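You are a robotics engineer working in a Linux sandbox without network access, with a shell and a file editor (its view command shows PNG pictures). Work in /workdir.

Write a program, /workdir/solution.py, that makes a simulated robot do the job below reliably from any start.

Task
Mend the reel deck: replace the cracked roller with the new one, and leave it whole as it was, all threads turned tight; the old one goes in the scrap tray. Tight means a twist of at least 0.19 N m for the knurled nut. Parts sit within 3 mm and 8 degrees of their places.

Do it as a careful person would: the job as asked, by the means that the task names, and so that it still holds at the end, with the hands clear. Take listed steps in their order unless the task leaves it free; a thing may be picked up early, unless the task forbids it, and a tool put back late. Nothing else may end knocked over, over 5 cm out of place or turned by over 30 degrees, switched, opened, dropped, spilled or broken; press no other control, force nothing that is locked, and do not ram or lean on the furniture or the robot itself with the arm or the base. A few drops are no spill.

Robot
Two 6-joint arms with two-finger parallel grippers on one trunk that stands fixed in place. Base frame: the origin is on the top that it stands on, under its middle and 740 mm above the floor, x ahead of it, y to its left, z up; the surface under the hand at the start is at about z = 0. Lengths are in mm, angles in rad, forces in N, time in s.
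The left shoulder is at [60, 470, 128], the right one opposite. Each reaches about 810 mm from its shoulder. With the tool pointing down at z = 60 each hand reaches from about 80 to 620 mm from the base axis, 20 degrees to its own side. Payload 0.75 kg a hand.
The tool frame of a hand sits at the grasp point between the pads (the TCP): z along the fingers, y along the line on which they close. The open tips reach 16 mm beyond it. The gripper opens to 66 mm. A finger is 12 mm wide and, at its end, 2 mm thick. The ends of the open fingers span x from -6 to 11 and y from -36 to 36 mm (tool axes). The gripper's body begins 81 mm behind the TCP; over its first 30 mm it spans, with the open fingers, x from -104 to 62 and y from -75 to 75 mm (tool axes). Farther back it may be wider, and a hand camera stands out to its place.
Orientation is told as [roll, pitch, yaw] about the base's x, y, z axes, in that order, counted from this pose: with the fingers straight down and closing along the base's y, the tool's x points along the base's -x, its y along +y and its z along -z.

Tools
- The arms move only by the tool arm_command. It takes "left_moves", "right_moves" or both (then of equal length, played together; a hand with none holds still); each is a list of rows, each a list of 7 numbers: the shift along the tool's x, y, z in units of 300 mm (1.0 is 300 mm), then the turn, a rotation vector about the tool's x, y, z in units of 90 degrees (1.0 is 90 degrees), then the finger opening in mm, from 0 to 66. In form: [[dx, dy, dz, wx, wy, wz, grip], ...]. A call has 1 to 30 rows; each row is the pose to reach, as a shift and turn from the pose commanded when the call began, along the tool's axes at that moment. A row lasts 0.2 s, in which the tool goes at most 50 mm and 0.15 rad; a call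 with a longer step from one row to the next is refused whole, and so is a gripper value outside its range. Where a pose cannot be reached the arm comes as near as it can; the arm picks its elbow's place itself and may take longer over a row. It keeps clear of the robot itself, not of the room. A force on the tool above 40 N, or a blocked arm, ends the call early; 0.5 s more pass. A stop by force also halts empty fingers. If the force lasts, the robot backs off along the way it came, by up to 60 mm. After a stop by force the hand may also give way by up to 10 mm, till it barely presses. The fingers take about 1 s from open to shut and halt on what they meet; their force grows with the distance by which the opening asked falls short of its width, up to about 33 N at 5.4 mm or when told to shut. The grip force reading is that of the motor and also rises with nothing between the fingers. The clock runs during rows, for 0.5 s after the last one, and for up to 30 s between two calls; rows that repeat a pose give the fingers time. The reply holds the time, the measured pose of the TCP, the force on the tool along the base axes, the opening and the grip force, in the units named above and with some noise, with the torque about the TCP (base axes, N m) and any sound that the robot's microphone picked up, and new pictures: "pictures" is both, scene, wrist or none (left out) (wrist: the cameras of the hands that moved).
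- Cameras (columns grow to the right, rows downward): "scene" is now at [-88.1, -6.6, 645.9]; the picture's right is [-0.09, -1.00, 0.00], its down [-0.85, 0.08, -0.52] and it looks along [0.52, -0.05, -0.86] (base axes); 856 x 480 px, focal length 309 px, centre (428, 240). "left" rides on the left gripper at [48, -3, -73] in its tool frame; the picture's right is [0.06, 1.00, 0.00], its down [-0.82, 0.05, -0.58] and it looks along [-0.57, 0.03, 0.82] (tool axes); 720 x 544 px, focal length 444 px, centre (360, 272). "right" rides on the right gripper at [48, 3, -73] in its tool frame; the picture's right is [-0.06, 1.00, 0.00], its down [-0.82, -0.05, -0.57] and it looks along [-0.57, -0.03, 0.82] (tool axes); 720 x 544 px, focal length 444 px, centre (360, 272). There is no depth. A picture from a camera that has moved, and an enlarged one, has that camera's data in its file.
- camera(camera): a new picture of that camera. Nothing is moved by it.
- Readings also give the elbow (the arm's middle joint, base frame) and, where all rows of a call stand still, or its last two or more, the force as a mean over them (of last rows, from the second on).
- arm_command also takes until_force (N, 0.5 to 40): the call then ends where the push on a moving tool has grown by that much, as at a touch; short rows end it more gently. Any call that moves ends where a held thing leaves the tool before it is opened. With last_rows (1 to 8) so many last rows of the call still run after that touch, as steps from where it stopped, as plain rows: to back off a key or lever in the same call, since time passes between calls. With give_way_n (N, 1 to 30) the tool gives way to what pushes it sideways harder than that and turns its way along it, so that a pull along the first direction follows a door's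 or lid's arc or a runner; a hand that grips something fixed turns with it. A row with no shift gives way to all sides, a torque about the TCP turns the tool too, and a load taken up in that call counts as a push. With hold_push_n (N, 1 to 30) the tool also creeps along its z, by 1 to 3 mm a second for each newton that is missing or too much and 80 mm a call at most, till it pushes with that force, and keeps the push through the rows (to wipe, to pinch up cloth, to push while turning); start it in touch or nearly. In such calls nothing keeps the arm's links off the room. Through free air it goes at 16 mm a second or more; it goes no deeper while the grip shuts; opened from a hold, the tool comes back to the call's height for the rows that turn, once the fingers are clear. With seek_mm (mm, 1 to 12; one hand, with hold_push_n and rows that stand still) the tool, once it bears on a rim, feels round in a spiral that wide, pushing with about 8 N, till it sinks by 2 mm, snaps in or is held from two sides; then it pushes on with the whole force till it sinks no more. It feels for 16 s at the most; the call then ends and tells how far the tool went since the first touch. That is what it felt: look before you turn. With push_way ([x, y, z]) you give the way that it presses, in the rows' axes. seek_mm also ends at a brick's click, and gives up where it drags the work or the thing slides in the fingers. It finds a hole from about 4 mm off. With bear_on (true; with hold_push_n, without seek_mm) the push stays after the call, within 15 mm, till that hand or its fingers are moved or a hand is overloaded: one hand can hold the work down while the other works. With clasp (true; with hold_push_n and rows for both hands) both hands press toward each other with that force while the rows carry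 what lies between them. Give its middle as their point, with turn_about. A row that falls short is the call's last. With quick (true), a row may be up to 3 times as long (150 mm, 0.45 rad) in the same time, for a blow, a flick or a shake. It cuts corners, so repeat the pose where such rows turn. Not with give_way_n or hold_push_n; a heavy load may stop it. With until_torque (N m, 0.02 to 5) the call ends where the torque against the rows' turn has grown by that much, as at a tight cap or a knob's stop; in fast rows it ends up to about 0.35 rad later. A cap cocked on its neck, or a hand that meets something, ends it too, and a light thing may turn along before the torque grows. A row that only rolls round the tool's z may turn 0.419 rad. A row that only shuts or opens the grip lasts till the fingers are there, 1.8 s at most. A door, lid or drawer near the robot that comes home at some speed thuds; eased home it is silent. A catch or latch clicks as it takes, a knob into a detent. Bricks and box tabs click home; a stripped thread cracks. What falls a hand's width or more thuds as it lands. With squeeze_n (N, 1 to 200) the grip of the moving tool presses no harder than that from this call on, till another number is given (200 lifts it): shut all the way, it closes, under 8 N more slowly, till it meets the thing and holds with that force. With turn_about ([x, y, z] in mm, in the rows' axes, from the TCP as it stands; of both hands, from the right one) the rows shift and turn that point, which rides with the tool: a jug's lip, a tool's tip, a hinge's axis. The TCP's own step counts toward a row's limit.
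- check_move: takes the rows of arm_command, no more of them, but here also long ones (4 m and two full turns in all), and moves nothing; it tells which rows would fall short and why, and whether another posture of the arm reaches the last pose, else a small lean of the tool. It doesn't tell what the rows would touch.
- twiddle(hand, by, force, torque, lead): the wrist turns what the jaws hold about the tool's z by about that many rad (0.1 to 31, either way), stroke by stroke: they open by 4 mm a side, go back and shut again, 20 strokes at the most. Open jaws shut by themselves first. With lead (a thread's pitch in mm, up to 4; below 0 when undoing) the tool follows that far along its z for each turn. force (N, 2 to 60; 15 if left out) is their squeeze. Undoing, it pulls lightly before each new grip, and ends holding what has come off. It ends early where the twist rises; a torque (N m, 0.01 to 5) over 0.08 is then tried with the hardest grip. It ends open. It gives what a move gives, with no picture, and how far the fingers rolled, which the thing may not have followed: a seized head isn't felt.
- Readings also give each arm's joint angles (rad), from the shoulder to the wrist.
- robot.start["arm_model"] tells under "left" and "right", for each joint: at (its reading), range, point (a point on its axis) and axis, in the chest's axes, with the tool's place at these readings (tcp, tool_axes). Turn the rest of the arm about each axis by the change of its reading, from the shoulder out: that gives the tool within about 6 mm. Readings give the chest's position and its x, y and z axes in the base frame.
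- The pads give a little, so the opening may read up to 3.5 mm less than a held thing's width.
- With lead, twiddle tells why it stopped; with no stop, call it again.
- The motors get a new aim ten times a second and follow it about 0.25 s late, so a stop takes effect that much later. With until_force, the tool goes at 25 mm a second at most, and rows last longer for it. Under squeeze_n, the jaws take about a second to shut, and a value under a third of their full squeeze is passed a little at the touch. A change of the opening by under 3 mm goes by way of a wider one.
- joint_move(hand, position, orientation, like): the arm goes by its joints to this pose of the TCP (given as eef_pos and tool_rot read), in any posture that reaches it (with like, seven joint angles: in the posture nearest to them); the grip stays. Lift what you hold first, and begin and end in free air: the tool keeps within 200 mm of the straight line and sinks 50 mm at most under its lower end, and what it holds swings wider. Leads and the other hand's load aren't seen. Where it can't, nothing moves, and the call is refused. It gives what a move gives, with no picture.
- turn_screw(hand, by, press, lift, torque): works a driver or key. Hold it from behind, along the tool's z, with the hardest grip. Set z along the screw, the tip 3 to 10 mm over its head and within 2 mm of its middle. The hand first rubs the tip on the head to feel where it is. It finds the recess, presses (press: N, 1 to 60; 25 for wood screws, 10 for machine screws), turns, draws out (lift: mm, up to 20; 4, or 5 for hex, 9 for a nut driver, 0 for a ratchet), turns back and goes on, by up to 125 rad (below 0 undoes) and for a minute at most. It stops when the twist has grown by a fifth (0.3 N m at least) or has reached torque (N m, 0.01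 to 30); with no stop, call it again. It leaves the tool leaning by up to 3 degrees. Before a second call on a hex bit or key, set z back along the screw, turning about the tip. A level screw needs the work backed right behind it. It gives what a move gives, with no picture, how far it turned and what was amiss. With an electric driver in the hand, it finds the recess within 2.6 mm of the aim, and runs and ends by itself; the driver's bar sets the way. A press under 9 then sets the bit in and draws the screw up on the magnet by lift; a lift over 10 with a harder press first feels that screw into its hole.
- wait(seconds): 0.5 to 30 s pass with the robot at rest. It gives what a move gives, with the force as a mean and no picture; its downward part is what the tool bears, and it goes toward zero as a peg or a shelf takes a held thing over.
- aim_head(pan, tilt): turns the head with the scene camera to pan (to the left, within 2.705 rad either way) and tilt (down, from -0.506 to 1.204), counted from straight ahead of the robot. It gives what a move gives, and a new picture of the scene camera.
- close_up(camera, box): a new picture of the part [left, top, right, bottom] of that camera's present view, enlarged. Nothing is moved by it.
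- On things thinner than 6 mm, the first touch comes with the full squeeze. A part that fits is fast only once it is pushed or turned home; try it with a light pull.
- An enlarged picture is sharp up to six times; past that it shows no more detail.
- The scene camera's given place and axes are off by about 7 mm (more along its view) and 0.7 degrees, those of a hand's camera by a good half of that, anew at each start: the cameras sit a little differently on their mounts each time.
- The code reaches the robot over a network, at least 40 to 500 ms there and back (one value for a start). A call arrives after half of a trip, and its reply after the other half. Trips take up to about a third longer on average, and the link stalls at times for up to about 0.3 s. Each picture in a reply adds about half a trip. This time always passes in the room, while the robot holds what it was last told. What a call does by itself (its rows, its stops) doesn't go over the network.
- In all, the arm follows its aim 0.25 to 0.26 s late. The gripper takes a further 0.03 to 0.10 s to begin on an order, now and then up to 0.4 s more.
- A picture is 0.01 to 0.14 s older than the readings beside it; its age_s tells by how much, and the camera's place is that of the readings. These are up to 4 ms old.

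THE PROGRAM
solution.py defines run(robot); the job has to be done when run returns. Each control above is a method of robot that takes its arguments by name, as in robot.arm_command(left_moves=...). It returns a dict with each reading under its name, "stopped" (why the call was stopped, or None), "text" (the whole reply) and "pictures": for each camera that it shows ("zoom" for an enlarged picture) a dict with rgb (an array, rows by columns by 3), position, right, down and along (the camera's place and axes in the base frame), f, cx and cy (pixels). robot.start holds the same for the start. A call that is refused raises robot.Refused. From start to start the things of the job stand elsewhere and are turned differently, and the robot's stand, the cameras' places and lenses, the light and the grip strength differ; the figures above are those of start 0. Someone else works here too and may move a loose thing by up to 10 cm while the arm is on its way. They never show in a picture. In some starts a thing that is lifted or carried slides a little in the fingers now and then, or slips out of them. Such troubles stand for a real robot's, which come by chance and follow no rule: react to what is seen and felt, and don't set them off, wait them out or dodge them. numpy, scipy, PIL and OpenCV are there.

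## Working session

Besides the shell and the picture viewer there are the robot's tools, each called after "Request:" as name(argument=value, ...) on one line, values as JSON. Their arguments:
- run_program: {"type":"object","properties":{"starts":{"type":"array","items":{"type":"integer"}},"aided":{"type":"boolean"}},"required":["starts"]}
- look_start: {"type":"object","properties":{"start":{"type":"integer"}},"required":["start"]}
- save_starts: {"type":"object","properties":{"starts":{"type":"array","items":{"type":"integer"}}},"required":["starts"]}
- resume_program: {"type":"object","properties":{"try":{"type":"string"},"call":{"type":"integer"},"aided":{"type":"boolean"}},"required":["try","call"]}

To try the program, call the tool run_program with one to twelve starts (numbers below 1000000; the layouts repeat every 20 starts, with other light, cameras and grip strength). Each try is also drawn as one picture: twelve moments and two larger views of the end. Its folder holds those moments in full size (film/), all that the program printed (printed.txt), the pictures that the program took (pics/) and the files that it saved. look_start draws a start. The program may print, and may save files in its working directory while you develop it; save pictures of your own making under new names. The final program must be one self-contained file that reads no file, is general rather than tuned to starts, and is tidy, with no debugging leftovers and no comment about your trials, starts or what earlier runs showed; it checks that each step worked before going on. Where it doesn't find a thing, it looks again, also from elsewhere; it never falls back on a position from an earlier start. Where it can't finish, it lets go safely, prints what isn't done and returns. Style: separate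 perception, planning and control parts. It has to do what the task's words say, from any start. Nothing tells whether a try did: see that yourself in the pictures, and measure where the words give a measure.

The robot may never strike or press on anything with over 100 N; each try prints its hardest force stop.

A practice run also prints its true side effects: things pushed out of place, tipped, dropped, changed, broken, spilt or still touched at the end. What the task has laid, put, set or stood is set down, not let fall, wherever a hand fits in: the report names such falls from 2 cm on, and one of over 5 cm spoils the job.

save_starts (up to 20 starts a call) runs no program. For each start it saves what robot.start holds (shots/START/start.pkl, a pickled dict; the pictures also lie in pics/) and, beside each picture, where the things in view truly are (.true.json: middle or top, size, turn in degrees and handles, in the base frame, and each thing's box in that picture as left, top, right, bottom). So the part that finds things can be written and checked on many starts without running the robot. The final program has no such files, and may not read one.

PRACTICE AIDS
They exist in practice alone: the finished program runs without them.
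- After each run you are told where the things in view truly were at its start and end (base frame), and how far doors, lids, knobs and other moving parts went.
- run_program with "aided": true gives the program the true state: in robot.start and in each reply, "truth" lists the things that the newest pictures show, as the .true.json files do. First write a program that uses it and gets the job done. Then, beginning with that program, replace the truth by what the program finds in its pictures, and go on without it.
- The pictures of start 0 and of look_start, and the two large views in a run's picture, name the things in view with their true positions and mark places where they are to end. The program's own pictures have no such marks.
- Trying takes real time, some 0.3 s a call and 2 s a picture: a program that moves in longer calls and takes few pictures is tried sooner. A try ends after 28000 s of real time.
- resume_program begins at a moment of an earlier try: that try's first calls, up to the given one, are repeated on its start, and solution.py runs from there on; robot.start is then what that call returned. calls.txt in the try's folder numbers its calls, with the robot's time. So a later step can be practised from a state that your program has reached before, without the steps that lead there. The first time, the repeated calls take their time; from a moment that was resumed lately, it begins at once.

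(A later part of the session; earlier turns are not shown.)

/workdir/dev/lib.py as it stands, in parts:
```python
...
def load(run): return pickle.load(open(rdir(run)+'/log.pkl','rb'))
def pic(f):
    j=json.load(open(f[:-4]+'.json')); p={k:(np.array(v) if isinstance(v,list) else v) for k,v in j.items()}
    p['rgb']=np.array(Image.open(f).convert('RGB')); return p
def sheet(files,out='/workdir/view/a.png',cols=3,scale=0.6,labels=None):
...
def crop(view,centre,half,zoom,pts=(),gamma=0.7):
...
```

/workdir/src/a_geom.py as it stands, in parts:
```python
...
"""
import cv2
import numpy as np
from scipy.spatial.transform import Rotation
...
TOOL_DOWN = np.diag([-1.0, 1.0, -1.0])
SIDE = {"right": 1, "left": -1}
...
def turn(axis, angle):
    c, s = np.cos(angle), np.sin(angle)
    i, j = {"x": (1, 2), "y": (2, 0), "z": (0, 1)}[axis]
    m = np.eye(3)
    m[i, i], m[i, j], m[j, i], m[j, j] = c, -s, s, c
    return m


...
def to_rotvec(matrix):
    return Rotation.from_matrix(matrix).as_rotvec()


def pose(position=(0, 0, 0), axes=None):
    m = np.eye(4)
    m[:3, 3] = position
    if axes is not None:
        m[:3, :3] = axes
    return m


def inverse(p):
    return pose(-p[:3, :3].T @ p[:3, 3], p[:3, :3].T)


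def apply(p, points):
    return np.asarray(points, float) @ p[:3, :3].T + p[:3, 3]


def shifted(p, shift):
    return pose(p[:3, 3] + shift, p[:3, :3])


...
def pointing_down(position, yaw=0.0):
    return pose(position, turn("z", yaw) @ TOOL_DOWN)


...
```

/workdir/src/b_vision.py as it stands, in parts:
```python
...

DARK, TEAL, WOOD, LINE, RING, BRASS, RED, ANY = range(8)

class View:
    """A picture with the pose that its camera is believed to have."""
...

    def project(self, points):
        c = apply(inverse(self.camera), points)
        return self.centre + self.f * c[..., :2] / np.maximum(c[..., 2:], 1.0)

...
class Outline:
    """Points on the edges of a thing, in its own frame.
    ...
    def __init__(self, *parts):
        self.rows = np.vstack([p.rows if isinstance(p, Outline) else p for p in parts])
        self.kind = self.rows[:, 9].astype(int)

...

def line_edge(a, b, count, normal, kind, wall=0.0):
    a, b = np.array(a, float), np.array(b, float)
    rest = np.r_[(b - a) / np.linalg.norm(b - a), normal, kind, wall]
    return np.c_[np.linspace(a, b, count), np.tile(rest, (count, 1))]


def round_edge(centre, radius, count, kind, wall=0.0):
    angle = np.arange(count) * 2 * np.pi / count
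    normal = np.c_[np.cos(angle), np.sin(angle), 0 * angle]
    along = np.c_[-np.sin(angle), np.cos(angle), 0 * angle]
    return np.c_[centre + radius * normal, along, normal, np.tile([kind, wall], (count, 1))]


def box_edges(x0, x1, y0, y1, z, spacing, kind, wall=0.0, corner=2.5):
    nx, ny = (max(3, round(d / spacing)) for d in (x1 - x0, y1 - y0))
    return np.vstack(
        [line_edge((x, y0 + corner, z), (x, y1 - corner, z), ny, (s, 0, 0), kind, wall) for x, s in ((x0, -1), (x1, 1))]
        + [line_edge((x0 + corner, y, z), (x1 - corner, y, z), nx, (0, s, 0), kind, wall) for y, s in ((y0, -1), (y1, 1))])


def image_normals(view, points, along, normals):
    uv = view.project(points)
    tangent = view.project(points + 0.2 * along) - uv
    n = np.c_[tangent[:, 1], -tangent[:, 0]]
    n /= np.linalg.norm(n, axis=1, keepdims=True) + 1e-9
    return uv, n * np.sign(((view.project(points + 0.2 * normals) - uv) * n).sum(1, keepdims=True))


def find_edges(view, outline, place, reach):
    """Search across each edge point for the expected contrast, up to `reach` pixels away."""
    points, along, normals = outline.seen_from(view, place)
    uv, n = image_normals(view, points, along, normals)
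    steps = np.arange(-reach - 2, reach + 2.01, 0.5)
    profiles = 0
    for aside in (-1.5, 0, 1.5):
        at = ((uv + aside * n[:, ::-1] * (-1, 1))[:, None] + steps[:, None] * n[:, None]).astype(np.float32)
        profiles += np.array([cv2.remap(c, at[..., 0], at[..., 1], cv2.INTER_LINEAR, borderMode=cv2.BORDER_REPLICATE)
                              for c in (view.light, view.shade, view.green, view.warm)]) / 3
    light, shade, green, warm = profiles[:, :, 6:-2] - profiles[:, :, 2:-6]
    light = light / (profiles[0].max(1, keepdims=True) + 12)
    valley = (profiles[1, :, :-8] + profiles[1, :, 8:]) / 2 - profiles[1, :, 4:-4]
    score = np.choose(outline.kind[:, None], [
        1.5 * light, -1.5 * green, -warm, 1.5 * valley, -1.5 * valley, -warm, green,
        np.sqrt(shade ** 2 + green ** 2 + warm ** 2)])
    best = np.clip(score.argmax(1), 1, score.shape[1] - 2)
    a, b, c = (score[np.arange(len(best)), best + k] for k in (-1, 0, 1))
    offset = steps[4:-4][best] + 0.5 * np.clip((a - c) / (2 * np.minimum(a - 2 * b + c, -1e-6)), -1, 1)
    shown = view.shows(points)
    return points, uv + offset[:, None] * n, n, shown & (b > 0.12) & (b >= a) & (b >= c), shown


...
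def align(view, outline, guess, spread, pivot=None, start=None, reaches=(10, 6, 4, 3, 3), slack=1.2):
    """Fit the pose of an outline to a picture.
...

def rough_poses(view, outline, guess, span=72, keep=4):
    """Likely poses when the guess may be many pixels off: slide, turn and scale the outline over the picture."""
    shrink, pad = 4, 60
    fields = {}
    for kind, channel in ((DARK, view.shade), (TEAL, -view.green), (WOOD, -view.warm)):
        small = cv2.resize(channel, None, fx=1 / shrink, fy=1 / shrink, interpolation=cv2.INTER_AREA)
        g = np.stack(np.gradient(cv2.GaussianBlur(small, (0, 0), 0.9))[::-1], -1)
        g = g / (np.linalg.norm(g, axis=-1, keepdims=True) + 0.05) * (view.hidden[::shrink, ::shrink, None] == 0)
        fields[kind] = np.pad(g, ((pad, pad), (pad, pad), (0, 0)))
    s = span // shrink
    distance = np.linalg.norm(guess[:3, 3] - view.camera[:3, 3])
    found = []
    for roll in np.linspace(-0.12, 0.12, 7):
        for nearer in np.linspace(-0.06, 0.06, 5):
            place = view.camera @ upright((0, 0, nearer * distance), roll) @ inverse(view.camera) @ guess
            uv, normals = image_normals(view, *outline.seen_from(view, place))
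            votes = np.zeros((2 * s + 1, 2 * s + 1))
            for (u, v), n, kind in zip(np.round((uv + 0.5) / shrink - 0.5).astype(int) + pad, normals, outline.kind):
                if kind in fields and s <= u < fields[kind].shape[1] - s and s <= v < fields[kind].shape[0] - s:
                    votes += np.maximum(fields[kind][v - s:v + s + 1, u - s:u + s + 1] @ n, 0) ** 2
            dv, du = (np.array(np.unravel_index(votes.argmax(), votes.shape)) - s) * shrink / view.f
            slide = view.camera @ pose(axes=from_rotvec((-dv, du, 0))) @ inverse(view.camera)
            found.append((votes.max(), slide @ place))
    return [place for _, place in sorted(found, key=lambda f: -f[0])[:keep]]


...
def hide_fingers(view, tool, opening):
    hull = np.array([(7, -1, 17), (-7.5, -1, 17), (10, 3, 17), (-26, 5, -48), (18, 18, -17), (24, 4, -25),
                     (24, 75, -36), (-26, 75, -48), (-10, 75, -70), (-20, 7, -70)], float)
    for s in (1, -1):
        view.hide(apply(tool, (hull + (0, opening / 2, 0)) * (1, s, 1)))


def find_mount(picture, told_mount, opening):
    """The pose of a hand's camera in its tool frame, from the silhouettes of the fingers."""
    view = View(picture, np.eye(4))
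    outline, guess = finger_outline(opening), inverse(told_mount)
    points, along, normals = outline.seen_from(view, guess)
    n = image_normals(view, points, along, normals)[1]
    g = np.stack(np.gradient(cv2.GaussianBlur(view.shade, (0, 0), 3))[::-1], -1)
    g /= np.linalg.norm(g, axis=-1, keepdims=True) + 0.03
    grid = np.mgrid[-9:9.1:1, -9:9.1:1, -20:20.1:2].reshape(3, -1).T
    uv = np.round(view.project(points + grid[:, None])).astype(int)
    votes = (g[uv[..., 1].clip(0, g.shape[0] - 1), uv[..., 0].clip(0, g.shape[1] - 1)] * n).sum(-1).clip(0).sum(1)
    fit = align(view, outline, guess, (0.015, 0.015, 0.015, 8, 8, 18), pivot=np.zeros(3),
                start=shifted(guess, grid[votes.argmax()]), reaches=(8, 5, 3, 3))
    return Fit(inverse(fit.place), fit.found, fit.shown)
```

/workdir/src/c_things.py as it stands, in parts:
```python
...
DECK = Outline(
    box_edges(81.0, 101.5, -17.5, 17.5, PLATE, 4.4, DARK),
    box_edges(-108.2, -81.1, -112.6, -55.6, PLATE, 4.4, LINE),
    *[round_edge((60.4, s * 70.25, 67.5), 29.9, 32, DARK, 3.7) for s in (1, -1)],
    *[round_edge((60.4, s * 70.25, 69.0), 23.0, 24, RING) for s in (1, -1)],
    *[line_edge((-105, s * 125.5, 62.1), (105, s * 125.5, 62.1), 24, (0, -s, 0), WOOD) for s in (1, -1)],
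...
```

View /workdir/view/a.png

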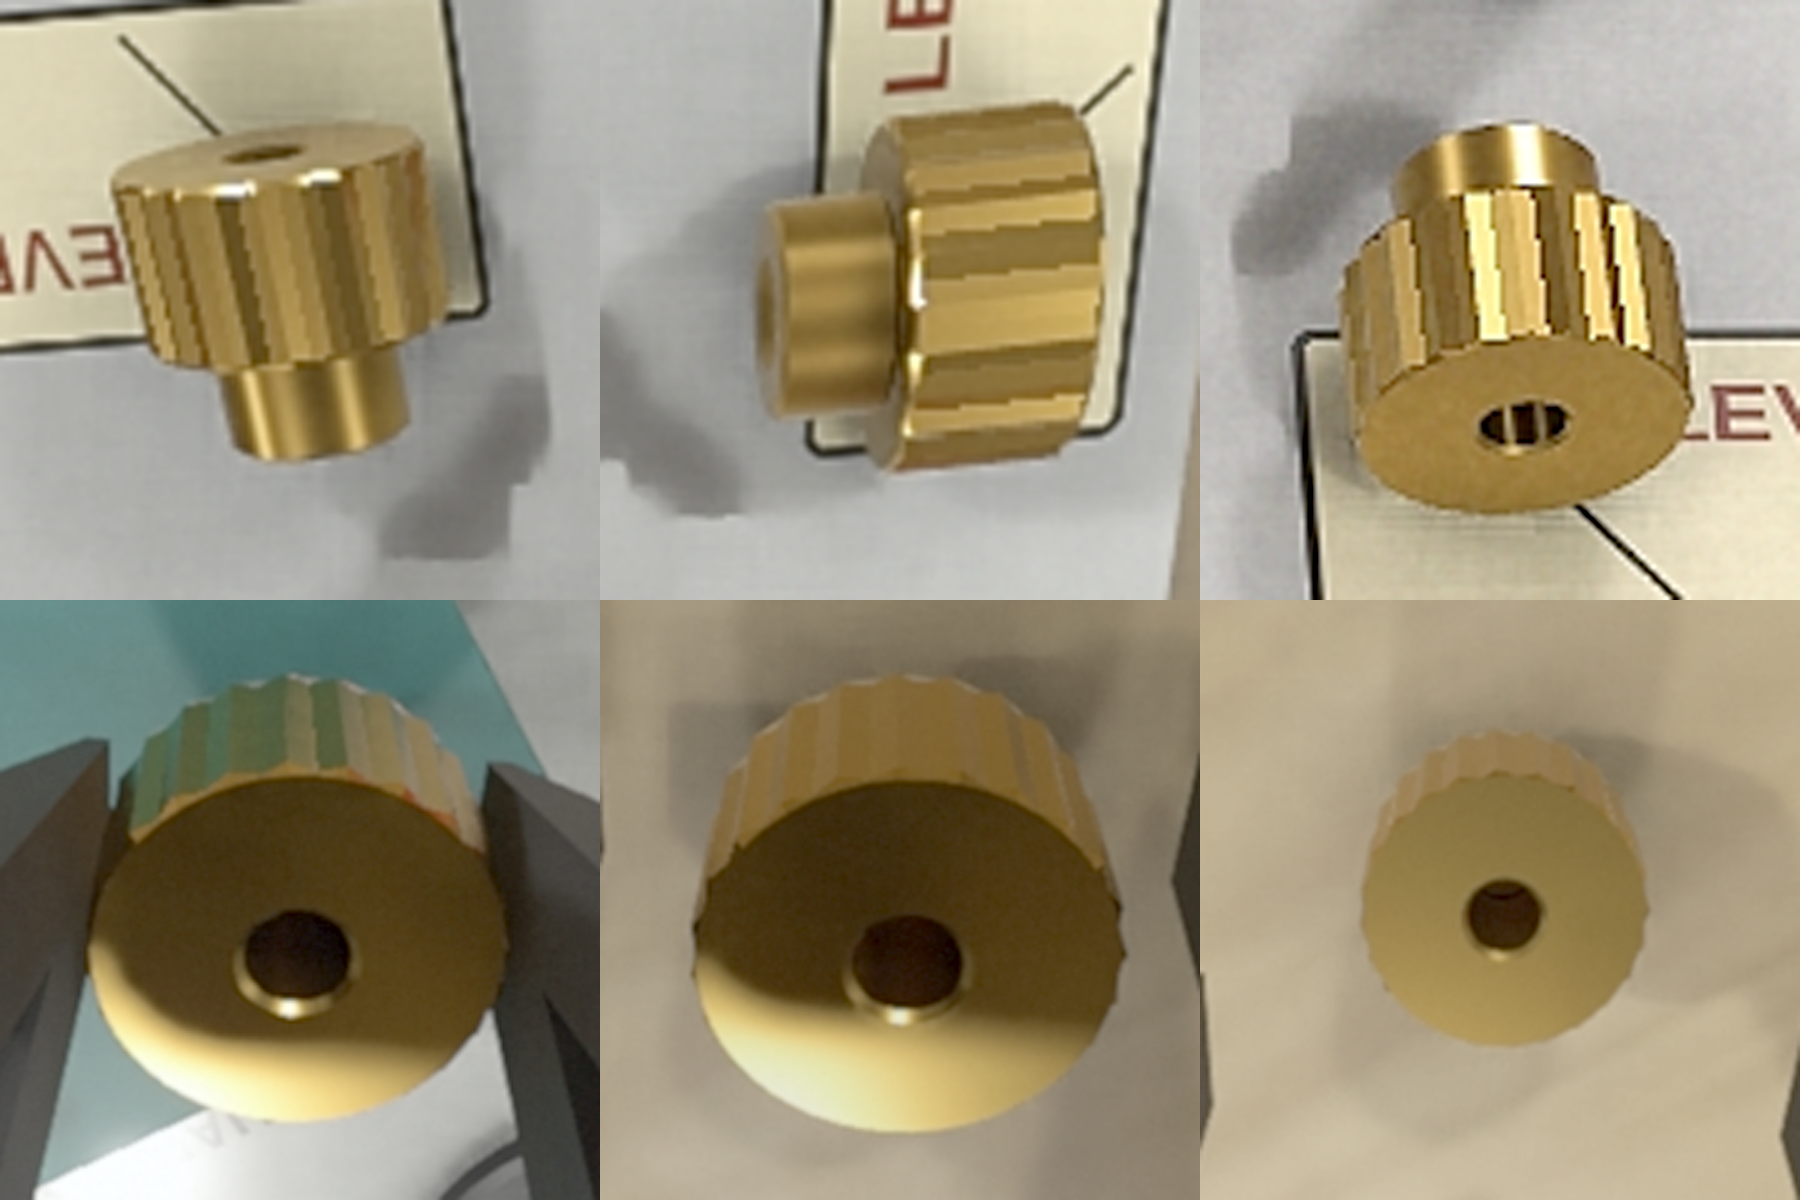

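View /workdir/view/b.png

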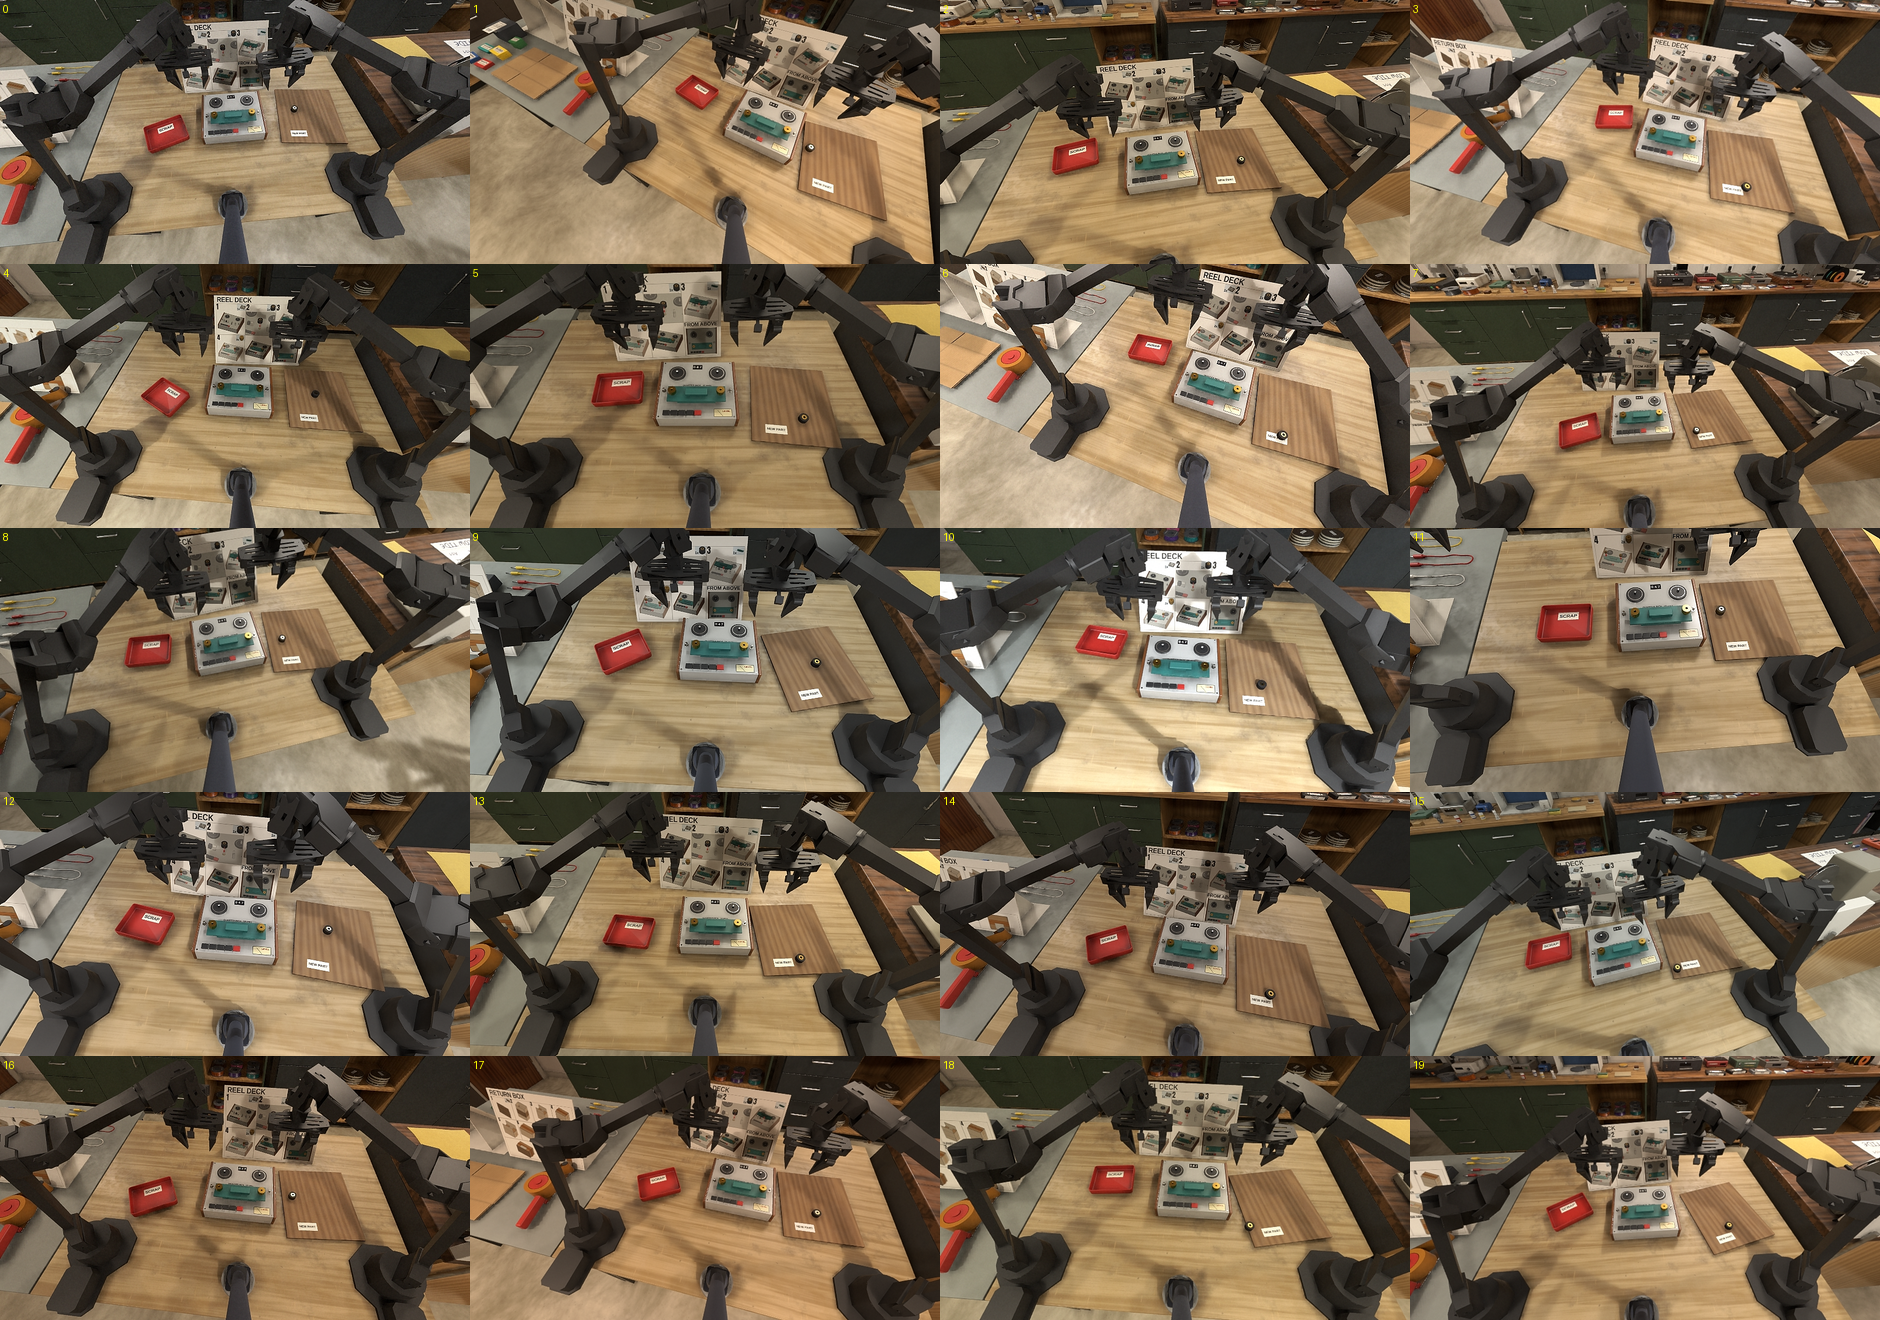

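```bash
cd /workdir && cat dev/e5.py; cut -c1-200 runs/008_start0/printed.txt | tail -75
```

```text
def nut(link,y):
    return [(t['centre'],t['yaw'],t['tilt']) for t in link.readings.get('truth',[]) if t['name']=='knurled nut' and abs(t['centre'][1]-y)<40]
def run(robot):
    link,H,deck=setup(robot)
    try:
        H['right'].settle(pointing_down((280,-350,230)),5,5)
        h=H['left']; stud=apply(deck,STUDS['left'])
        h.settle(pointing_down(stud+(-20,0,100),-0.6),3,3)
        locate(h,deck,CLOSED_DECK,True)
        h.grip(40)
        h.settle(pointing_down(stud+(0,0,50),0.0)); locate(h,deck,CLOSED_DECK)
        h.settle(pointing_down(stud+(0,0,26),0.0)); show(h)
        h.grip(0,squeeze_n=200); show(h,'shut'); locate(h,deck,CLOSED_DECK)
        for k in range(40):
            h.roll(0.05); m=h.reading('moment')[2]; r=h.send([h.aim]*4)
            print(k,'yaw %.1f'%np.degrees(yaw_of(h.true())),round(-(h.aim[5])-h.wrist(),3),m,h.reading('moment')[2],nut(link,45)[0][1],h.reading('gripper_width'))
        show(h); truth(link,'portable reel deck')
        h.grip(40); h.settle(pointing_down(stud+(0,0,80),0.0)); h.settle(pointing_down((280,350,230)),5,5)
        h=H['right']; stud=apply(deck,STUDS['right'])
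        h.settle(pointing_down(stud+(-20,0,100),0.6),3,3)
        locate(h,deck,CLOSED_DECK,True)
        h.grip(38)
        h.settle(pointing_down(stud+(0,0,50),0.6)); locate(h,deck,CLOSED_DECK)
        rise=0
        for k in range(14):
            h.roll(2.4-h.wrist()); h.settle(pointing_down(stud+(0,0,26+rise),yaw_of(h.true())))
            h.grip(0,squeeze_n=25); h.roll(-2.4-h.wrist()); rise+=4.8/6.28
            z=h.true()[2,3]
            if k>=4:
                t=h.true(); h.move(raised(t,10),free=False); print(k,'rise',rise,'z',z,'->',h.true()[2,3],h.reading('ft_force'),h.reading('gripper_width'),nut(link,-105))
                if h.true()[2,3]-z>6: break
                h.move(t,free=False)
            h.grip(38)
        h.move(raised(h.true(),25)); h.settle(pointing_down(h.true()[:3,3],0.6)); locate(h,deck,CLOSED_DECK); show(h); print(nut(link,-105))
        h.settle(shifted(h.true(),(-25,-15,15))); locate(h,deck,CLOSED_DECK)
    finally: save()
   locate 221 232 [-1.44 -6.58  1.25] [-1.05 -1.96  3.41]
   locate 82 90 [ 0.17  0.3  -0.58] [ 0.29 -0.18 -0.15]
14  t 16.5 true [328.73  44.91 119.27] rot [ 0.07 -0.03] yaw 0 F [1.7, 0.5, -5.5] M [-0.09, -0.04, 0.01] w 40.0 0.0
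15 shut t 17.5 true [328.73  44.81 119.47] rot [ 0.07 -0.03] yaw 0 F [5.4, -7.5, 0.3] M [0.33, 0.3, 0.0] w 24.7 32.6
   locate 58 66 [ 0.   -0.01  0.31] [ 0.05  0.28 -0.  ]
0 yaw -2.1 0.008 0.11 0.08 -92.0 24.7
1 yaw -5.2 0.004 0.12 0.08 -95.0 24.7
2 yaw -7.9 0.008 0.18 0.13 -98.0 24.7
3 yaw -10.7 0.006 0.26 0.08 -101.0 24.7
4 yaw -13.4 0.011 0.26 0.13 -103.0 24.7
5 yaw -16.1 0.014 0.3 0.19 -106.0 24.7
6 yaw -18.9 0.015 0.32 0.2 -108.0 24.7
7 yaw -21.7 0.018 0.36 0.26 -109.0 24.7
8 yaw -24.8 0.013 0.41 0.21 -110.0 24.7
9 yaw -27.2 0.02 0.28 0.22 -111.0 24.7
10 yaw -30.3 0.017 0.33 0.23 -111.0 24.7
11 yaw -33.1 0.017 0.33 0.31 -112.0 24.8
12 yaw -36.0 0.018 0.34 0.26 -113.0 24.8
13 yaw -38.7 0.019 0.41 0.32 -113.0 25.0
14 yaw -41.4 0.025 0.51 0.37 -114.0 25.0
15 yaw -44.1 0.027 0.49 0.34 -115.0 25.0
16 yaw -47.0 0.024 0.53 0.36 -117.0 24.7
17 yaw -49.7 0.029 0.48 0.34 -117.0 24.7
18 yaw -53.0 0.019 0.43 0.29 -118.0 24.6
19 yaw -55.7 0.024 0.47 0.34 -119.0 24.6
20 yaw -58.3 0.027 0.46 0.38 -119.0 24.6
21 yaw -61.9 0.016 0.34 0.22 -120.0 24.3
22 yaw -64.1 0.026 0.43 0.31 -120.0 24.2
23 yaw -67.6 0.015 0.24 0.18 -120.0 24.2
24 yaw -70.0 0.023 0.31 0.26 -121.0 24.2
25 yaw -72.8 0.024 0.35 0.27 -121.0 24.4
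26 yaw -75.5 0.027 0.38 0.29 -122.0 24.4
27 yaw -78.6 0.021 0.4 0.3 -122.0 24.1
28 yaw -81.1 0.027 0.45 0.34 -123.0 24.1
29 yaw -84.3 0.021 0.33 0.27 -123.0 24.2
30 yaw -86.9 0.026 0.38 0.34 -123.0 24.3
31 yaw -90.1 0.02 0.37 0.33 -124.0 24.4
32 yaw -92.6 0.025 0.38 0.25 -124.0 24.2
33 yaw -95.5 0.026 0.43 0.36 -124.0 24.1
34 yaw -98.3 0.027 0.48 0.36 -125.0 24.2
35 yaw -101.5 0.02 0.36 0.24 -125.0 23.9
36 yaw -104.0 0.024 0.3 0.24 -126.0 23.9
37 yaw -107.1 0.022 0.35 0.33 -126.0 23.8
38 yaw -109.3 0.03 0.45 0.34 -126.0 23.8
39 yaw -112.7 0.021 0.28 0.25 -127.0 23.5
96  t 112.0 true [330.63  51.01 121.28] rot [0.82 0.29] yaw -113 F [-1.0, 4.6, 0.0] M [0.3, 0.06, 0.25] w 23.5 33.4
      T portable reel deck [370.0, -30.0, 52.0] -90.0 0 [0.0, 104.0] [270.0, 234.0, 104.0]
   locate 221 225 [ 2.76 -3.8   0.91] [-1.6   0.52  2.8 ]
   locate 138 141 [-0.06 -0.05 -0.45] [-0.03 -0.    0.12]
4 rise 3.8216560509554136 z 120.8605231978259 -> 124.26052319782589 [-4.6, -4.4, -19.7] 25.0 [([328.0, -105.0, 108.0], -163.0, 0)]
5 rise 4.585987261146497 z 123.26052319782589 -> 126.8605231978259 [-2.3, -4.0, -20.5] 25.0 [([328.0, -105.0, 109.0], 111.0, 0)]
6 rise 5.350318471337579 z 124.06052319782589 -> 127.3605231978259 [-4.6, -4.0, -20.9] 25.1 [([328.0, -105.0, 110.0], 25.0, 0)]
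7 rise 6.114649681528662 z 124.26052319782589 -> 133.0605231978259 [0.3, -0.2, -7.9] 25.1 [([327.0, -104.0, 119.0], -60.0, 0)]
   locate 102 111 [0.09 0.15 0.09] [-0.02 -0.06  0.01]
162  t 227.9 true [ 327.59 -103.5   155.25] rot [-0.21 -0.02] yaw 34 F [-7.7, -12.3, -4.1] M [-0.05, 0.07, 0.02] w 25.1 22.4
[([328.0, -103.0, 141.0], 140.0, 0)]
   locate 127 134 [-0.29  0.03 -0.29] [-0.02  0.03 -0.06]
```

```bash
cd /workdir && python3 - <<'E'
s=open('src/b_vision.py').read()
s=s.replace('''DARK, TEAL, WOOD, LINE, RING, BRASS, RED, ANY = range(8)''','''DARK, TEAL, WOOD, LINE, RING, ANY = range(6)''')
s=s.replace('''        1.5 * light, -1.5 * green, -warm, 1.5 * valley, -1.5 * valley, -warm, green,
        np.sqrt(shade ** 2 + green ** 2 + warm ** 2)])''','''        1.5 * light, -1.5 * green, -warm, 1.5 * valley, -1.5 * valley, np.sqrt(shade ** 2 + green ** 2 + warm ** 2)])''')
s=s.replace('''    score = np.choose(outline.kind[:, None], [''','''    score = np.choose(kind[:, None], [''')
s=s.replace('''    points, along, normals = outline.seen_from(view, place)
    uv, n = image_normals(view, points, along, normals)
    steps =''','''    points, uv, n, kind = edges_in(view, outline, place)
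    steps =''')
s=s.replace('''def image_normals(view, points, along, normals):
    uv = view.project(points)
''','''def edges_in(view, outline, place):
    """The outline's visible points, with their pixels, their outward normals in the picture and their kinds."""
    rows = outline.seen_from(apply(inverse(place), view.camera[:3, 3]))
    points, along, normals = apply(place, rows[:, :3]), rows[:, 3:6] @ place[:3, :3].T, rows[:, 6:9] @ place[:3, :3].T
    uv = view.project(points)
''')
s=s.replace('''    return uv, n * np.sign(((view.project(points + 0.2 * normals) - uv) * n).sum(1, keepdims=True))
''','''    outward = ((view.project(points + 0.2 * normals) - uv) * n).sum(1, keepdims=True) >= 0
    return points, uv, np.where(outward, n, -n), rows[:, 9].astype(int)
''')
old=s[s.index("        self.kind = self.rows[:, 9]"):s.index("def line_edge")]
s=s.replace(old,'''
    def seen_from(self, eye):
        rows = self.rows.copy()
        rows[:, 2] -= rows[:, 10] * facing(rows, eye)
        return rows


class RoundOutline:
    """The edges of a stack of discs (radius, foot, top), with rings (radius, height) on its end faces."""

    def __init__(self, discs, rings):
        self.discs, self.rings = discs, rings

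    def seen_from(self, eye):
        rows = []
        for radius, foot, top in self.discs:
            for z, face_shows in ((foot, eye[2] < foot), (top, eye[2] > top)):
                rim = round_edge((0, 0, z), radius, round(3 * radius), ANY)
                rows.append(rim[facing(rim, eye) | face_shows])
            if np.hypot(*eye[:2]) > 1.5 * radius:
                for s in (1, -1):
                    n = turn("z", np.arctan2(eye[1], eye[0]) + s * np.arccos(radius / np.hypot(*eye[:2])))[:, 0]
                    rows.append(line_edge(radius * n + (0, 0, foot + 2), radius * n + (0, 0, top - 2), 4, n, ANY))
        rows += [round_edge((0, 0, z), radius, 16, ANY) for radius, z in self.rings]
        rows = np.vstack(rows)
        toward_eye = rows[:, :3] + np.linspace(0.01, 0.2, 12)[:, None, None] * (eye - rows[:, :3])
        off_axis, z = np.hypot(toward_eye[..., 0], toward_eye[..., 1]), toward_eye[..., 2]
        hidden = sum((off_axis < radius - 0.3) & (z > foot) & (z < top) for radius, foot, top in self.discs)
        return rows[~hidden.any(0)]


def facing(rows, eye):
    return ((eye - rows[:, :3]) * rows[:, 6:9]).sum(1) > 0


''')
s=s.replace('''            uv, normals = image_normals(view, *outline.seen_from(view, place))
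''','''            _, uv, normals, kinds = edges_in(view, outline, place)
''').replace("+ pad, normals, outline.kind):","+ pad, normals, kinds):")
s=s.replace('''    points, along, normals = outline.seen_from(view, guess)
    n = image_normals(view, points, along, normals)[1]
''','''    points, _, n, _ = edges_in(view, outline, guess)
''')
s=s.replace('''    def project(self, points):''','''    def within(self, frame):
        """The same view for poses that are told in another frame."""
        view = copy.copy(self)
        view.camera = inverse(frame) @ self.camera
        return view

    def grain(self):
        """At each pixel, the cosine and sine of twice the edge's angle, or zero where there is no edge."""
        dy, dx = np.gradient(cv2.GaussianBlur(np.dstack([self.shade, self.green, self.warm]), (0, 0), 1.3), axis=(0, 1))
        grain = np.dstack([(dx * dx - dy * dy).sum(2), (2 * dx * dy).sum(2)])
        grain /= (dx * dx + dy * dy).sum(2, keepdims=True) + 0.025 ** 2
        grain[self.hidden > 0] = grain[[0, -1]] = grain[:, [0, -1]] = 0
        return grain

    def project(self, points):''')
s=s.replace('''def rough_poses(''','''def likely_poses(view, outline, places, shifts, keep=4):
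    """Try each place with each shift, and keep those whose outlines follow the picture's edges best."""
    grain, last = view.grain(), np.array(view.light.shape[::-1]) - 1
    found = []
    for place in places:
        points, _, n, _ = edges_in(view, outline, place)
        u, v = np.moveaxis(np.clip(np.round(view.project(points + shifts[:, None])), 0, last).astype(int), -1, 0)
        votes = (grain[v, u] * np.c_[n[:, 0] ** 2 - n[:, 1] ** 2, 2 * n[:, 0] * n[:, 1]]).sum(2).mean(1)
        found.append((votes.max(), shifted(place, shifts[votes.argmax()])))
    return [place for _, place in sorted(found, key=lambda f: -f[0])[:keep]]


def grid(*axes):
    """All shifts within a box; each axis is told by its half width and its step."""
    steps = [step * np.arange(-round(half / step), round(half / step) + 1) for half, step in axes]
    return np.stack(np.meshgrid(*steps), -1).reshape(-1, len(axes))


def rough_poses(''')
s=s.replace('''    grid = np.mgrid[-9:9.1:1, -9:9.1:1, -20:20.1:2].reshape(3, -1).T
    uv = np.round(view.project(points + grid[:, None])).astype(int)''','''    shifts = grid((9, 1), (9, 1), (20, 2))
    uv = np.round(view.project(points + shifts[:, None])).astype(int)''').replace("grid[votes.argmax()]), reaches","shifts[votes.argmax()]), reaches")
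open('src/b_vision.py','w').write(s)
a=open('src/a_geom.py').read()
a=a.replace('import cv2\n','import copy\n\nimport cv2\n')
open('src/a_geom.py','w').write(a)
E
cat > dev/g3.py <<'E'
exec(open('/workdir/dev/lib.py').read())
import time
d='runs/009_start0/pics/'
L=load(9)
looks=[(n,kw['camera'],r) for n,name,kw,r in L if name=='camera']
files=sorted(f for f in glob.glob(d+'*.png') if not os.path.basename(f).startswith('000'))
print(len(looks),len(files), looks[0][2].keys())
st=pickle.load(open('shots/0/start.pkl','rb'))
def told(r,s): return pose(r[s+'_eef_pos'],Rotation.from_euler('xyz',r[s+'_tool_rot']).as_matrix()@TOOL_DOWN)
M={s:find_mount(st['pictures'][s],inverse(told(st,s))@View(st['pictures'][s]).told,66).place for s in SIDE}
def toolview(n,s,w):
    v=View(pic(d+n+'.png'),M[s]); hide_fingers(v,np.eye(4),w); return v
if __name__=='__main__':
  ims=[]
  NUT=RoundOutline([(7.5,0,8.5),(12.6,8.5,23)],[(3.3,22.5),(3.3,0.5)])
  for n,w,z in (('077_left',38,26),('079_left',25,26),('083_left',25,26),('088_left',25,26),('091_left',40,24),('094_left',40,71)):
    v=toolview(n,'left',w); g=pose((0,0,z),TOOL_DOWN); t=time.time()
    c=likely_poses(v,NUT,[g@pose((0,0,14))@pose(axes=turn('y',a))@pose((0,0,-14)) for a in np.linspace(-.3,.3,7)],grid((8,1),(3,1),(8,1)))
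    fs=[align(v,NUT,p,(0.03,0.2,0.01,3,3,3),pivot=apply(p,(0,0,14)),reaches=(4,3,3)) for p in c]
    f=max(fs,key=lambda f:f.found)
    print(n,f.found,f.shown,f.place[:3,3],np.degrees(f.place[:2,2]),time.time()-t)
    P,px,nn,ok,sh=find_edges(v,NUT,f.place,3)
    ims.append(crop(v,apply(f.place,(0,0,18)),100,3,[P[ok],P[~ok&sh]]))
  sheet(ims,cols=3,scale=1)
E
python3 dev/g3.py
```

```text
32 34 dict_keys(['stopped', 'text', 'taken', 'truth'])
077_left 66 78 [ 0.46 -1.09 25.41] [-0.23  0.83] 0.15085124969482422
079_left 46 53 [ 0.29 -0.13 25.9 ] [0.28 0.53] 0.14978837966918945
083_left 43 53 [ 0.36  0.37 25.86] [ 0.14 -0.53] 0.15104150772094727
088_left 45 53 [ 0.13 -0.06 25.94] [0.48 0.42] 0.15108919143676758
091_left 58 78 [ 0.8   0.66 22.73] [ 0.08 -0.32] 0.15175843238830566
094_left 74 77 [ 0.06  1.21 71.36] [ 1.76 -0.48] 0.13305091857910156
```

View /workdir/view/a.png

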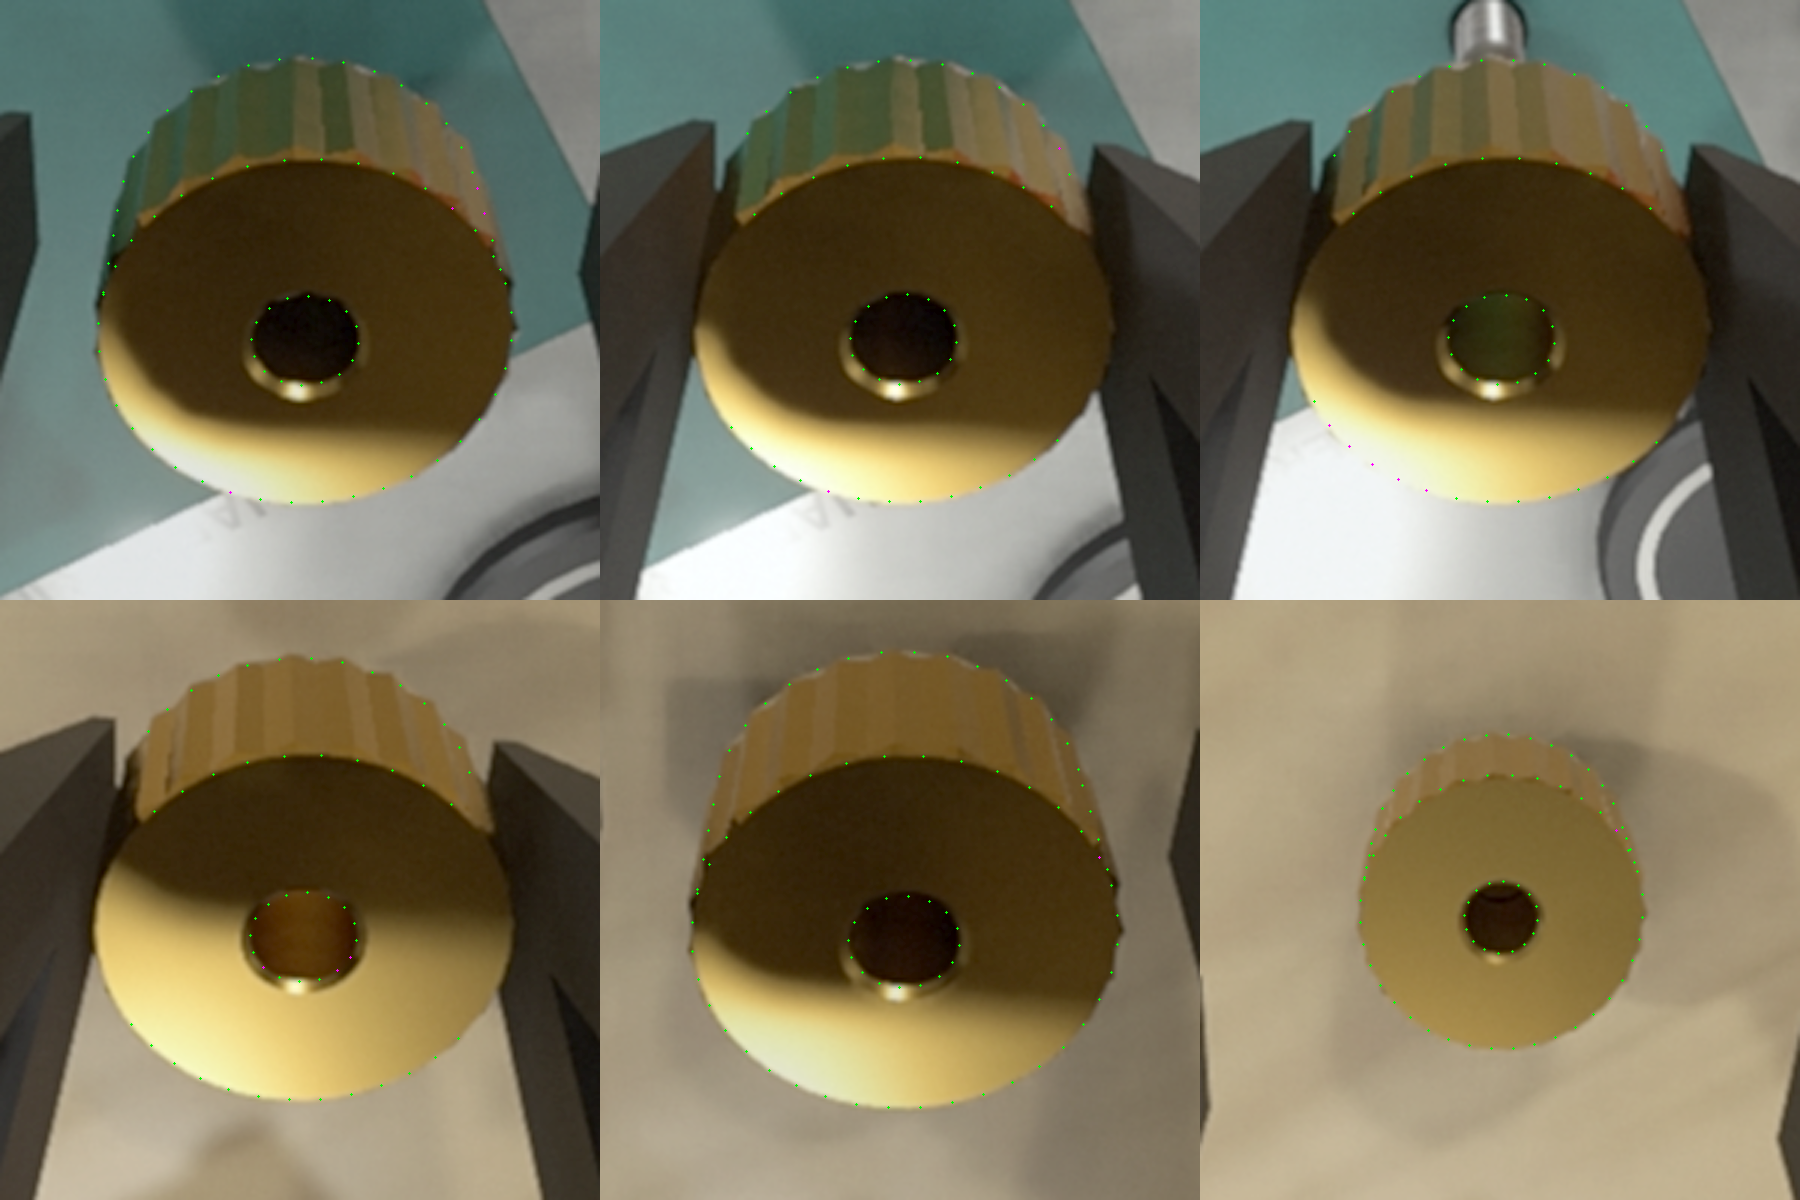

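```bash
cd /workdir && cat > dev/g4.py <<'E'
__name__='x'
exec(open('/workdir/dev/g3.py').read())
COVER = Outline(
    line_edge((28, -88, 13), (28, 88, 13), 36, (1, 0, 0), TEAL, 2.8),
    line_edge((-28, -58, 13), (-28, 58, 13), 24, (-1, 0, 0), TEAL, 13),
    *[line_edge((-25, s * 92, 13), (25, s * 92, 13), 12, (0, s, 0), TEAL, 2.8) for s in (1, -1)],
    *[line_edge((-28, s * 67, 13), (-28, s * 89, 13), 5, (-1, 0, 0), TEAL, 2.8) for s in (1, -1)],
    *[round_edge((0, s * 75, 13), 3.7, 10, ANY) for s in (1, -1)])
ims=[]
for n,w,z in (('219_right',38,60),('224_right',38,55),('229_right',23,33),('233_right',23,33),('237_right',23,33),('242_right',40,77)):
    v=toolview(n,'right',w); g=inverse(pointing_down((0,0,z),1.57)); t=time.time()
    c=likely_poses(v,COVER,[pose((0,0,12))@pose(axes=turn('y',a))@pose((0,0,-12))@g for a in np.linspace(-.2,.2,21)],grid((8,1),(3,1),(18,1)))
    fs=[align(v,COVER,p,(0.03,0.1,0.03,3,3,3),pivot=np.array((0,0,12.)),reaches=(5,4,3,3)) for p in c]
    f=max(fs,key=lambda f:f.found)
    print(n,f.found,f.shown,f.place[:3,3],np.degrees(to_rotvec(f.place[:3,:3]@g[:3,:3].T)),time.time()-t)
    if n<'230':
        v2=copy.copy(v); 
        fd=align(v,DECK,f.place@pose((42,0,-80)),(0.03,0.03,0.03,5,5,5),pivot=np.zeros(3)); rel=inverse(fd.place)@f.place
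        print('   deck',fd.found,fd.shown,rel[:3,3],np.degrees(to_rotvec(rel[:3,:3])))
    P,px,nn,ok,sh=find_edges(v,COVER,f.place,3)
    ridge=apply(f.place,box_edges(-11.5,11.5,-34,34,27,6,ANY)[:,:3])
    ims.append(crop(v,(0,0,-5),272,1.2,[P[ok],P[~ok&sh],ridge]))
sheet(ims,cols=3,scale=1)
E
python3 dev/g4.py
```

```text
32 34 dict_keys(['stopped', 'text', 'taken', 'truth'])
219_right 58 64 [-0.94 -0.7  78.38] [0.45 0.21 0.51] 0.7904560565948486
   deck 47 52 [-41.39   1.27  80.17] [-0.66  0.12 -0.06]
224_right 52 59 [-1.81 -0.19 55.14] [ 0.69  0.48 -0.05] 0.8044686317443848
   deck 28 37 [-40.59   1.43  80.92] [-0.54  0.39  0.16]
229_right 34 38 [ 0.78 -0.13 33.4 ] [ 0.63 -0.41  0.22] 0.8401057720184326
   deck 17 20 [-45.79   1.65  71.99] [-0.25  0.21  0.  ]
233_right 39 40 [ 0.03 -0.15 33.4 ] [0.39 0.12 0.29] 0.8170931339263916
237_right 37 39 [-1.5  -0.17 33.89] [0.32 0.74 0.29] 0.8201460838317871
242_right 67 67 [ 0.87  0.56 77.08] [0.06 1.23 0.18] 0.8039417266845703
```

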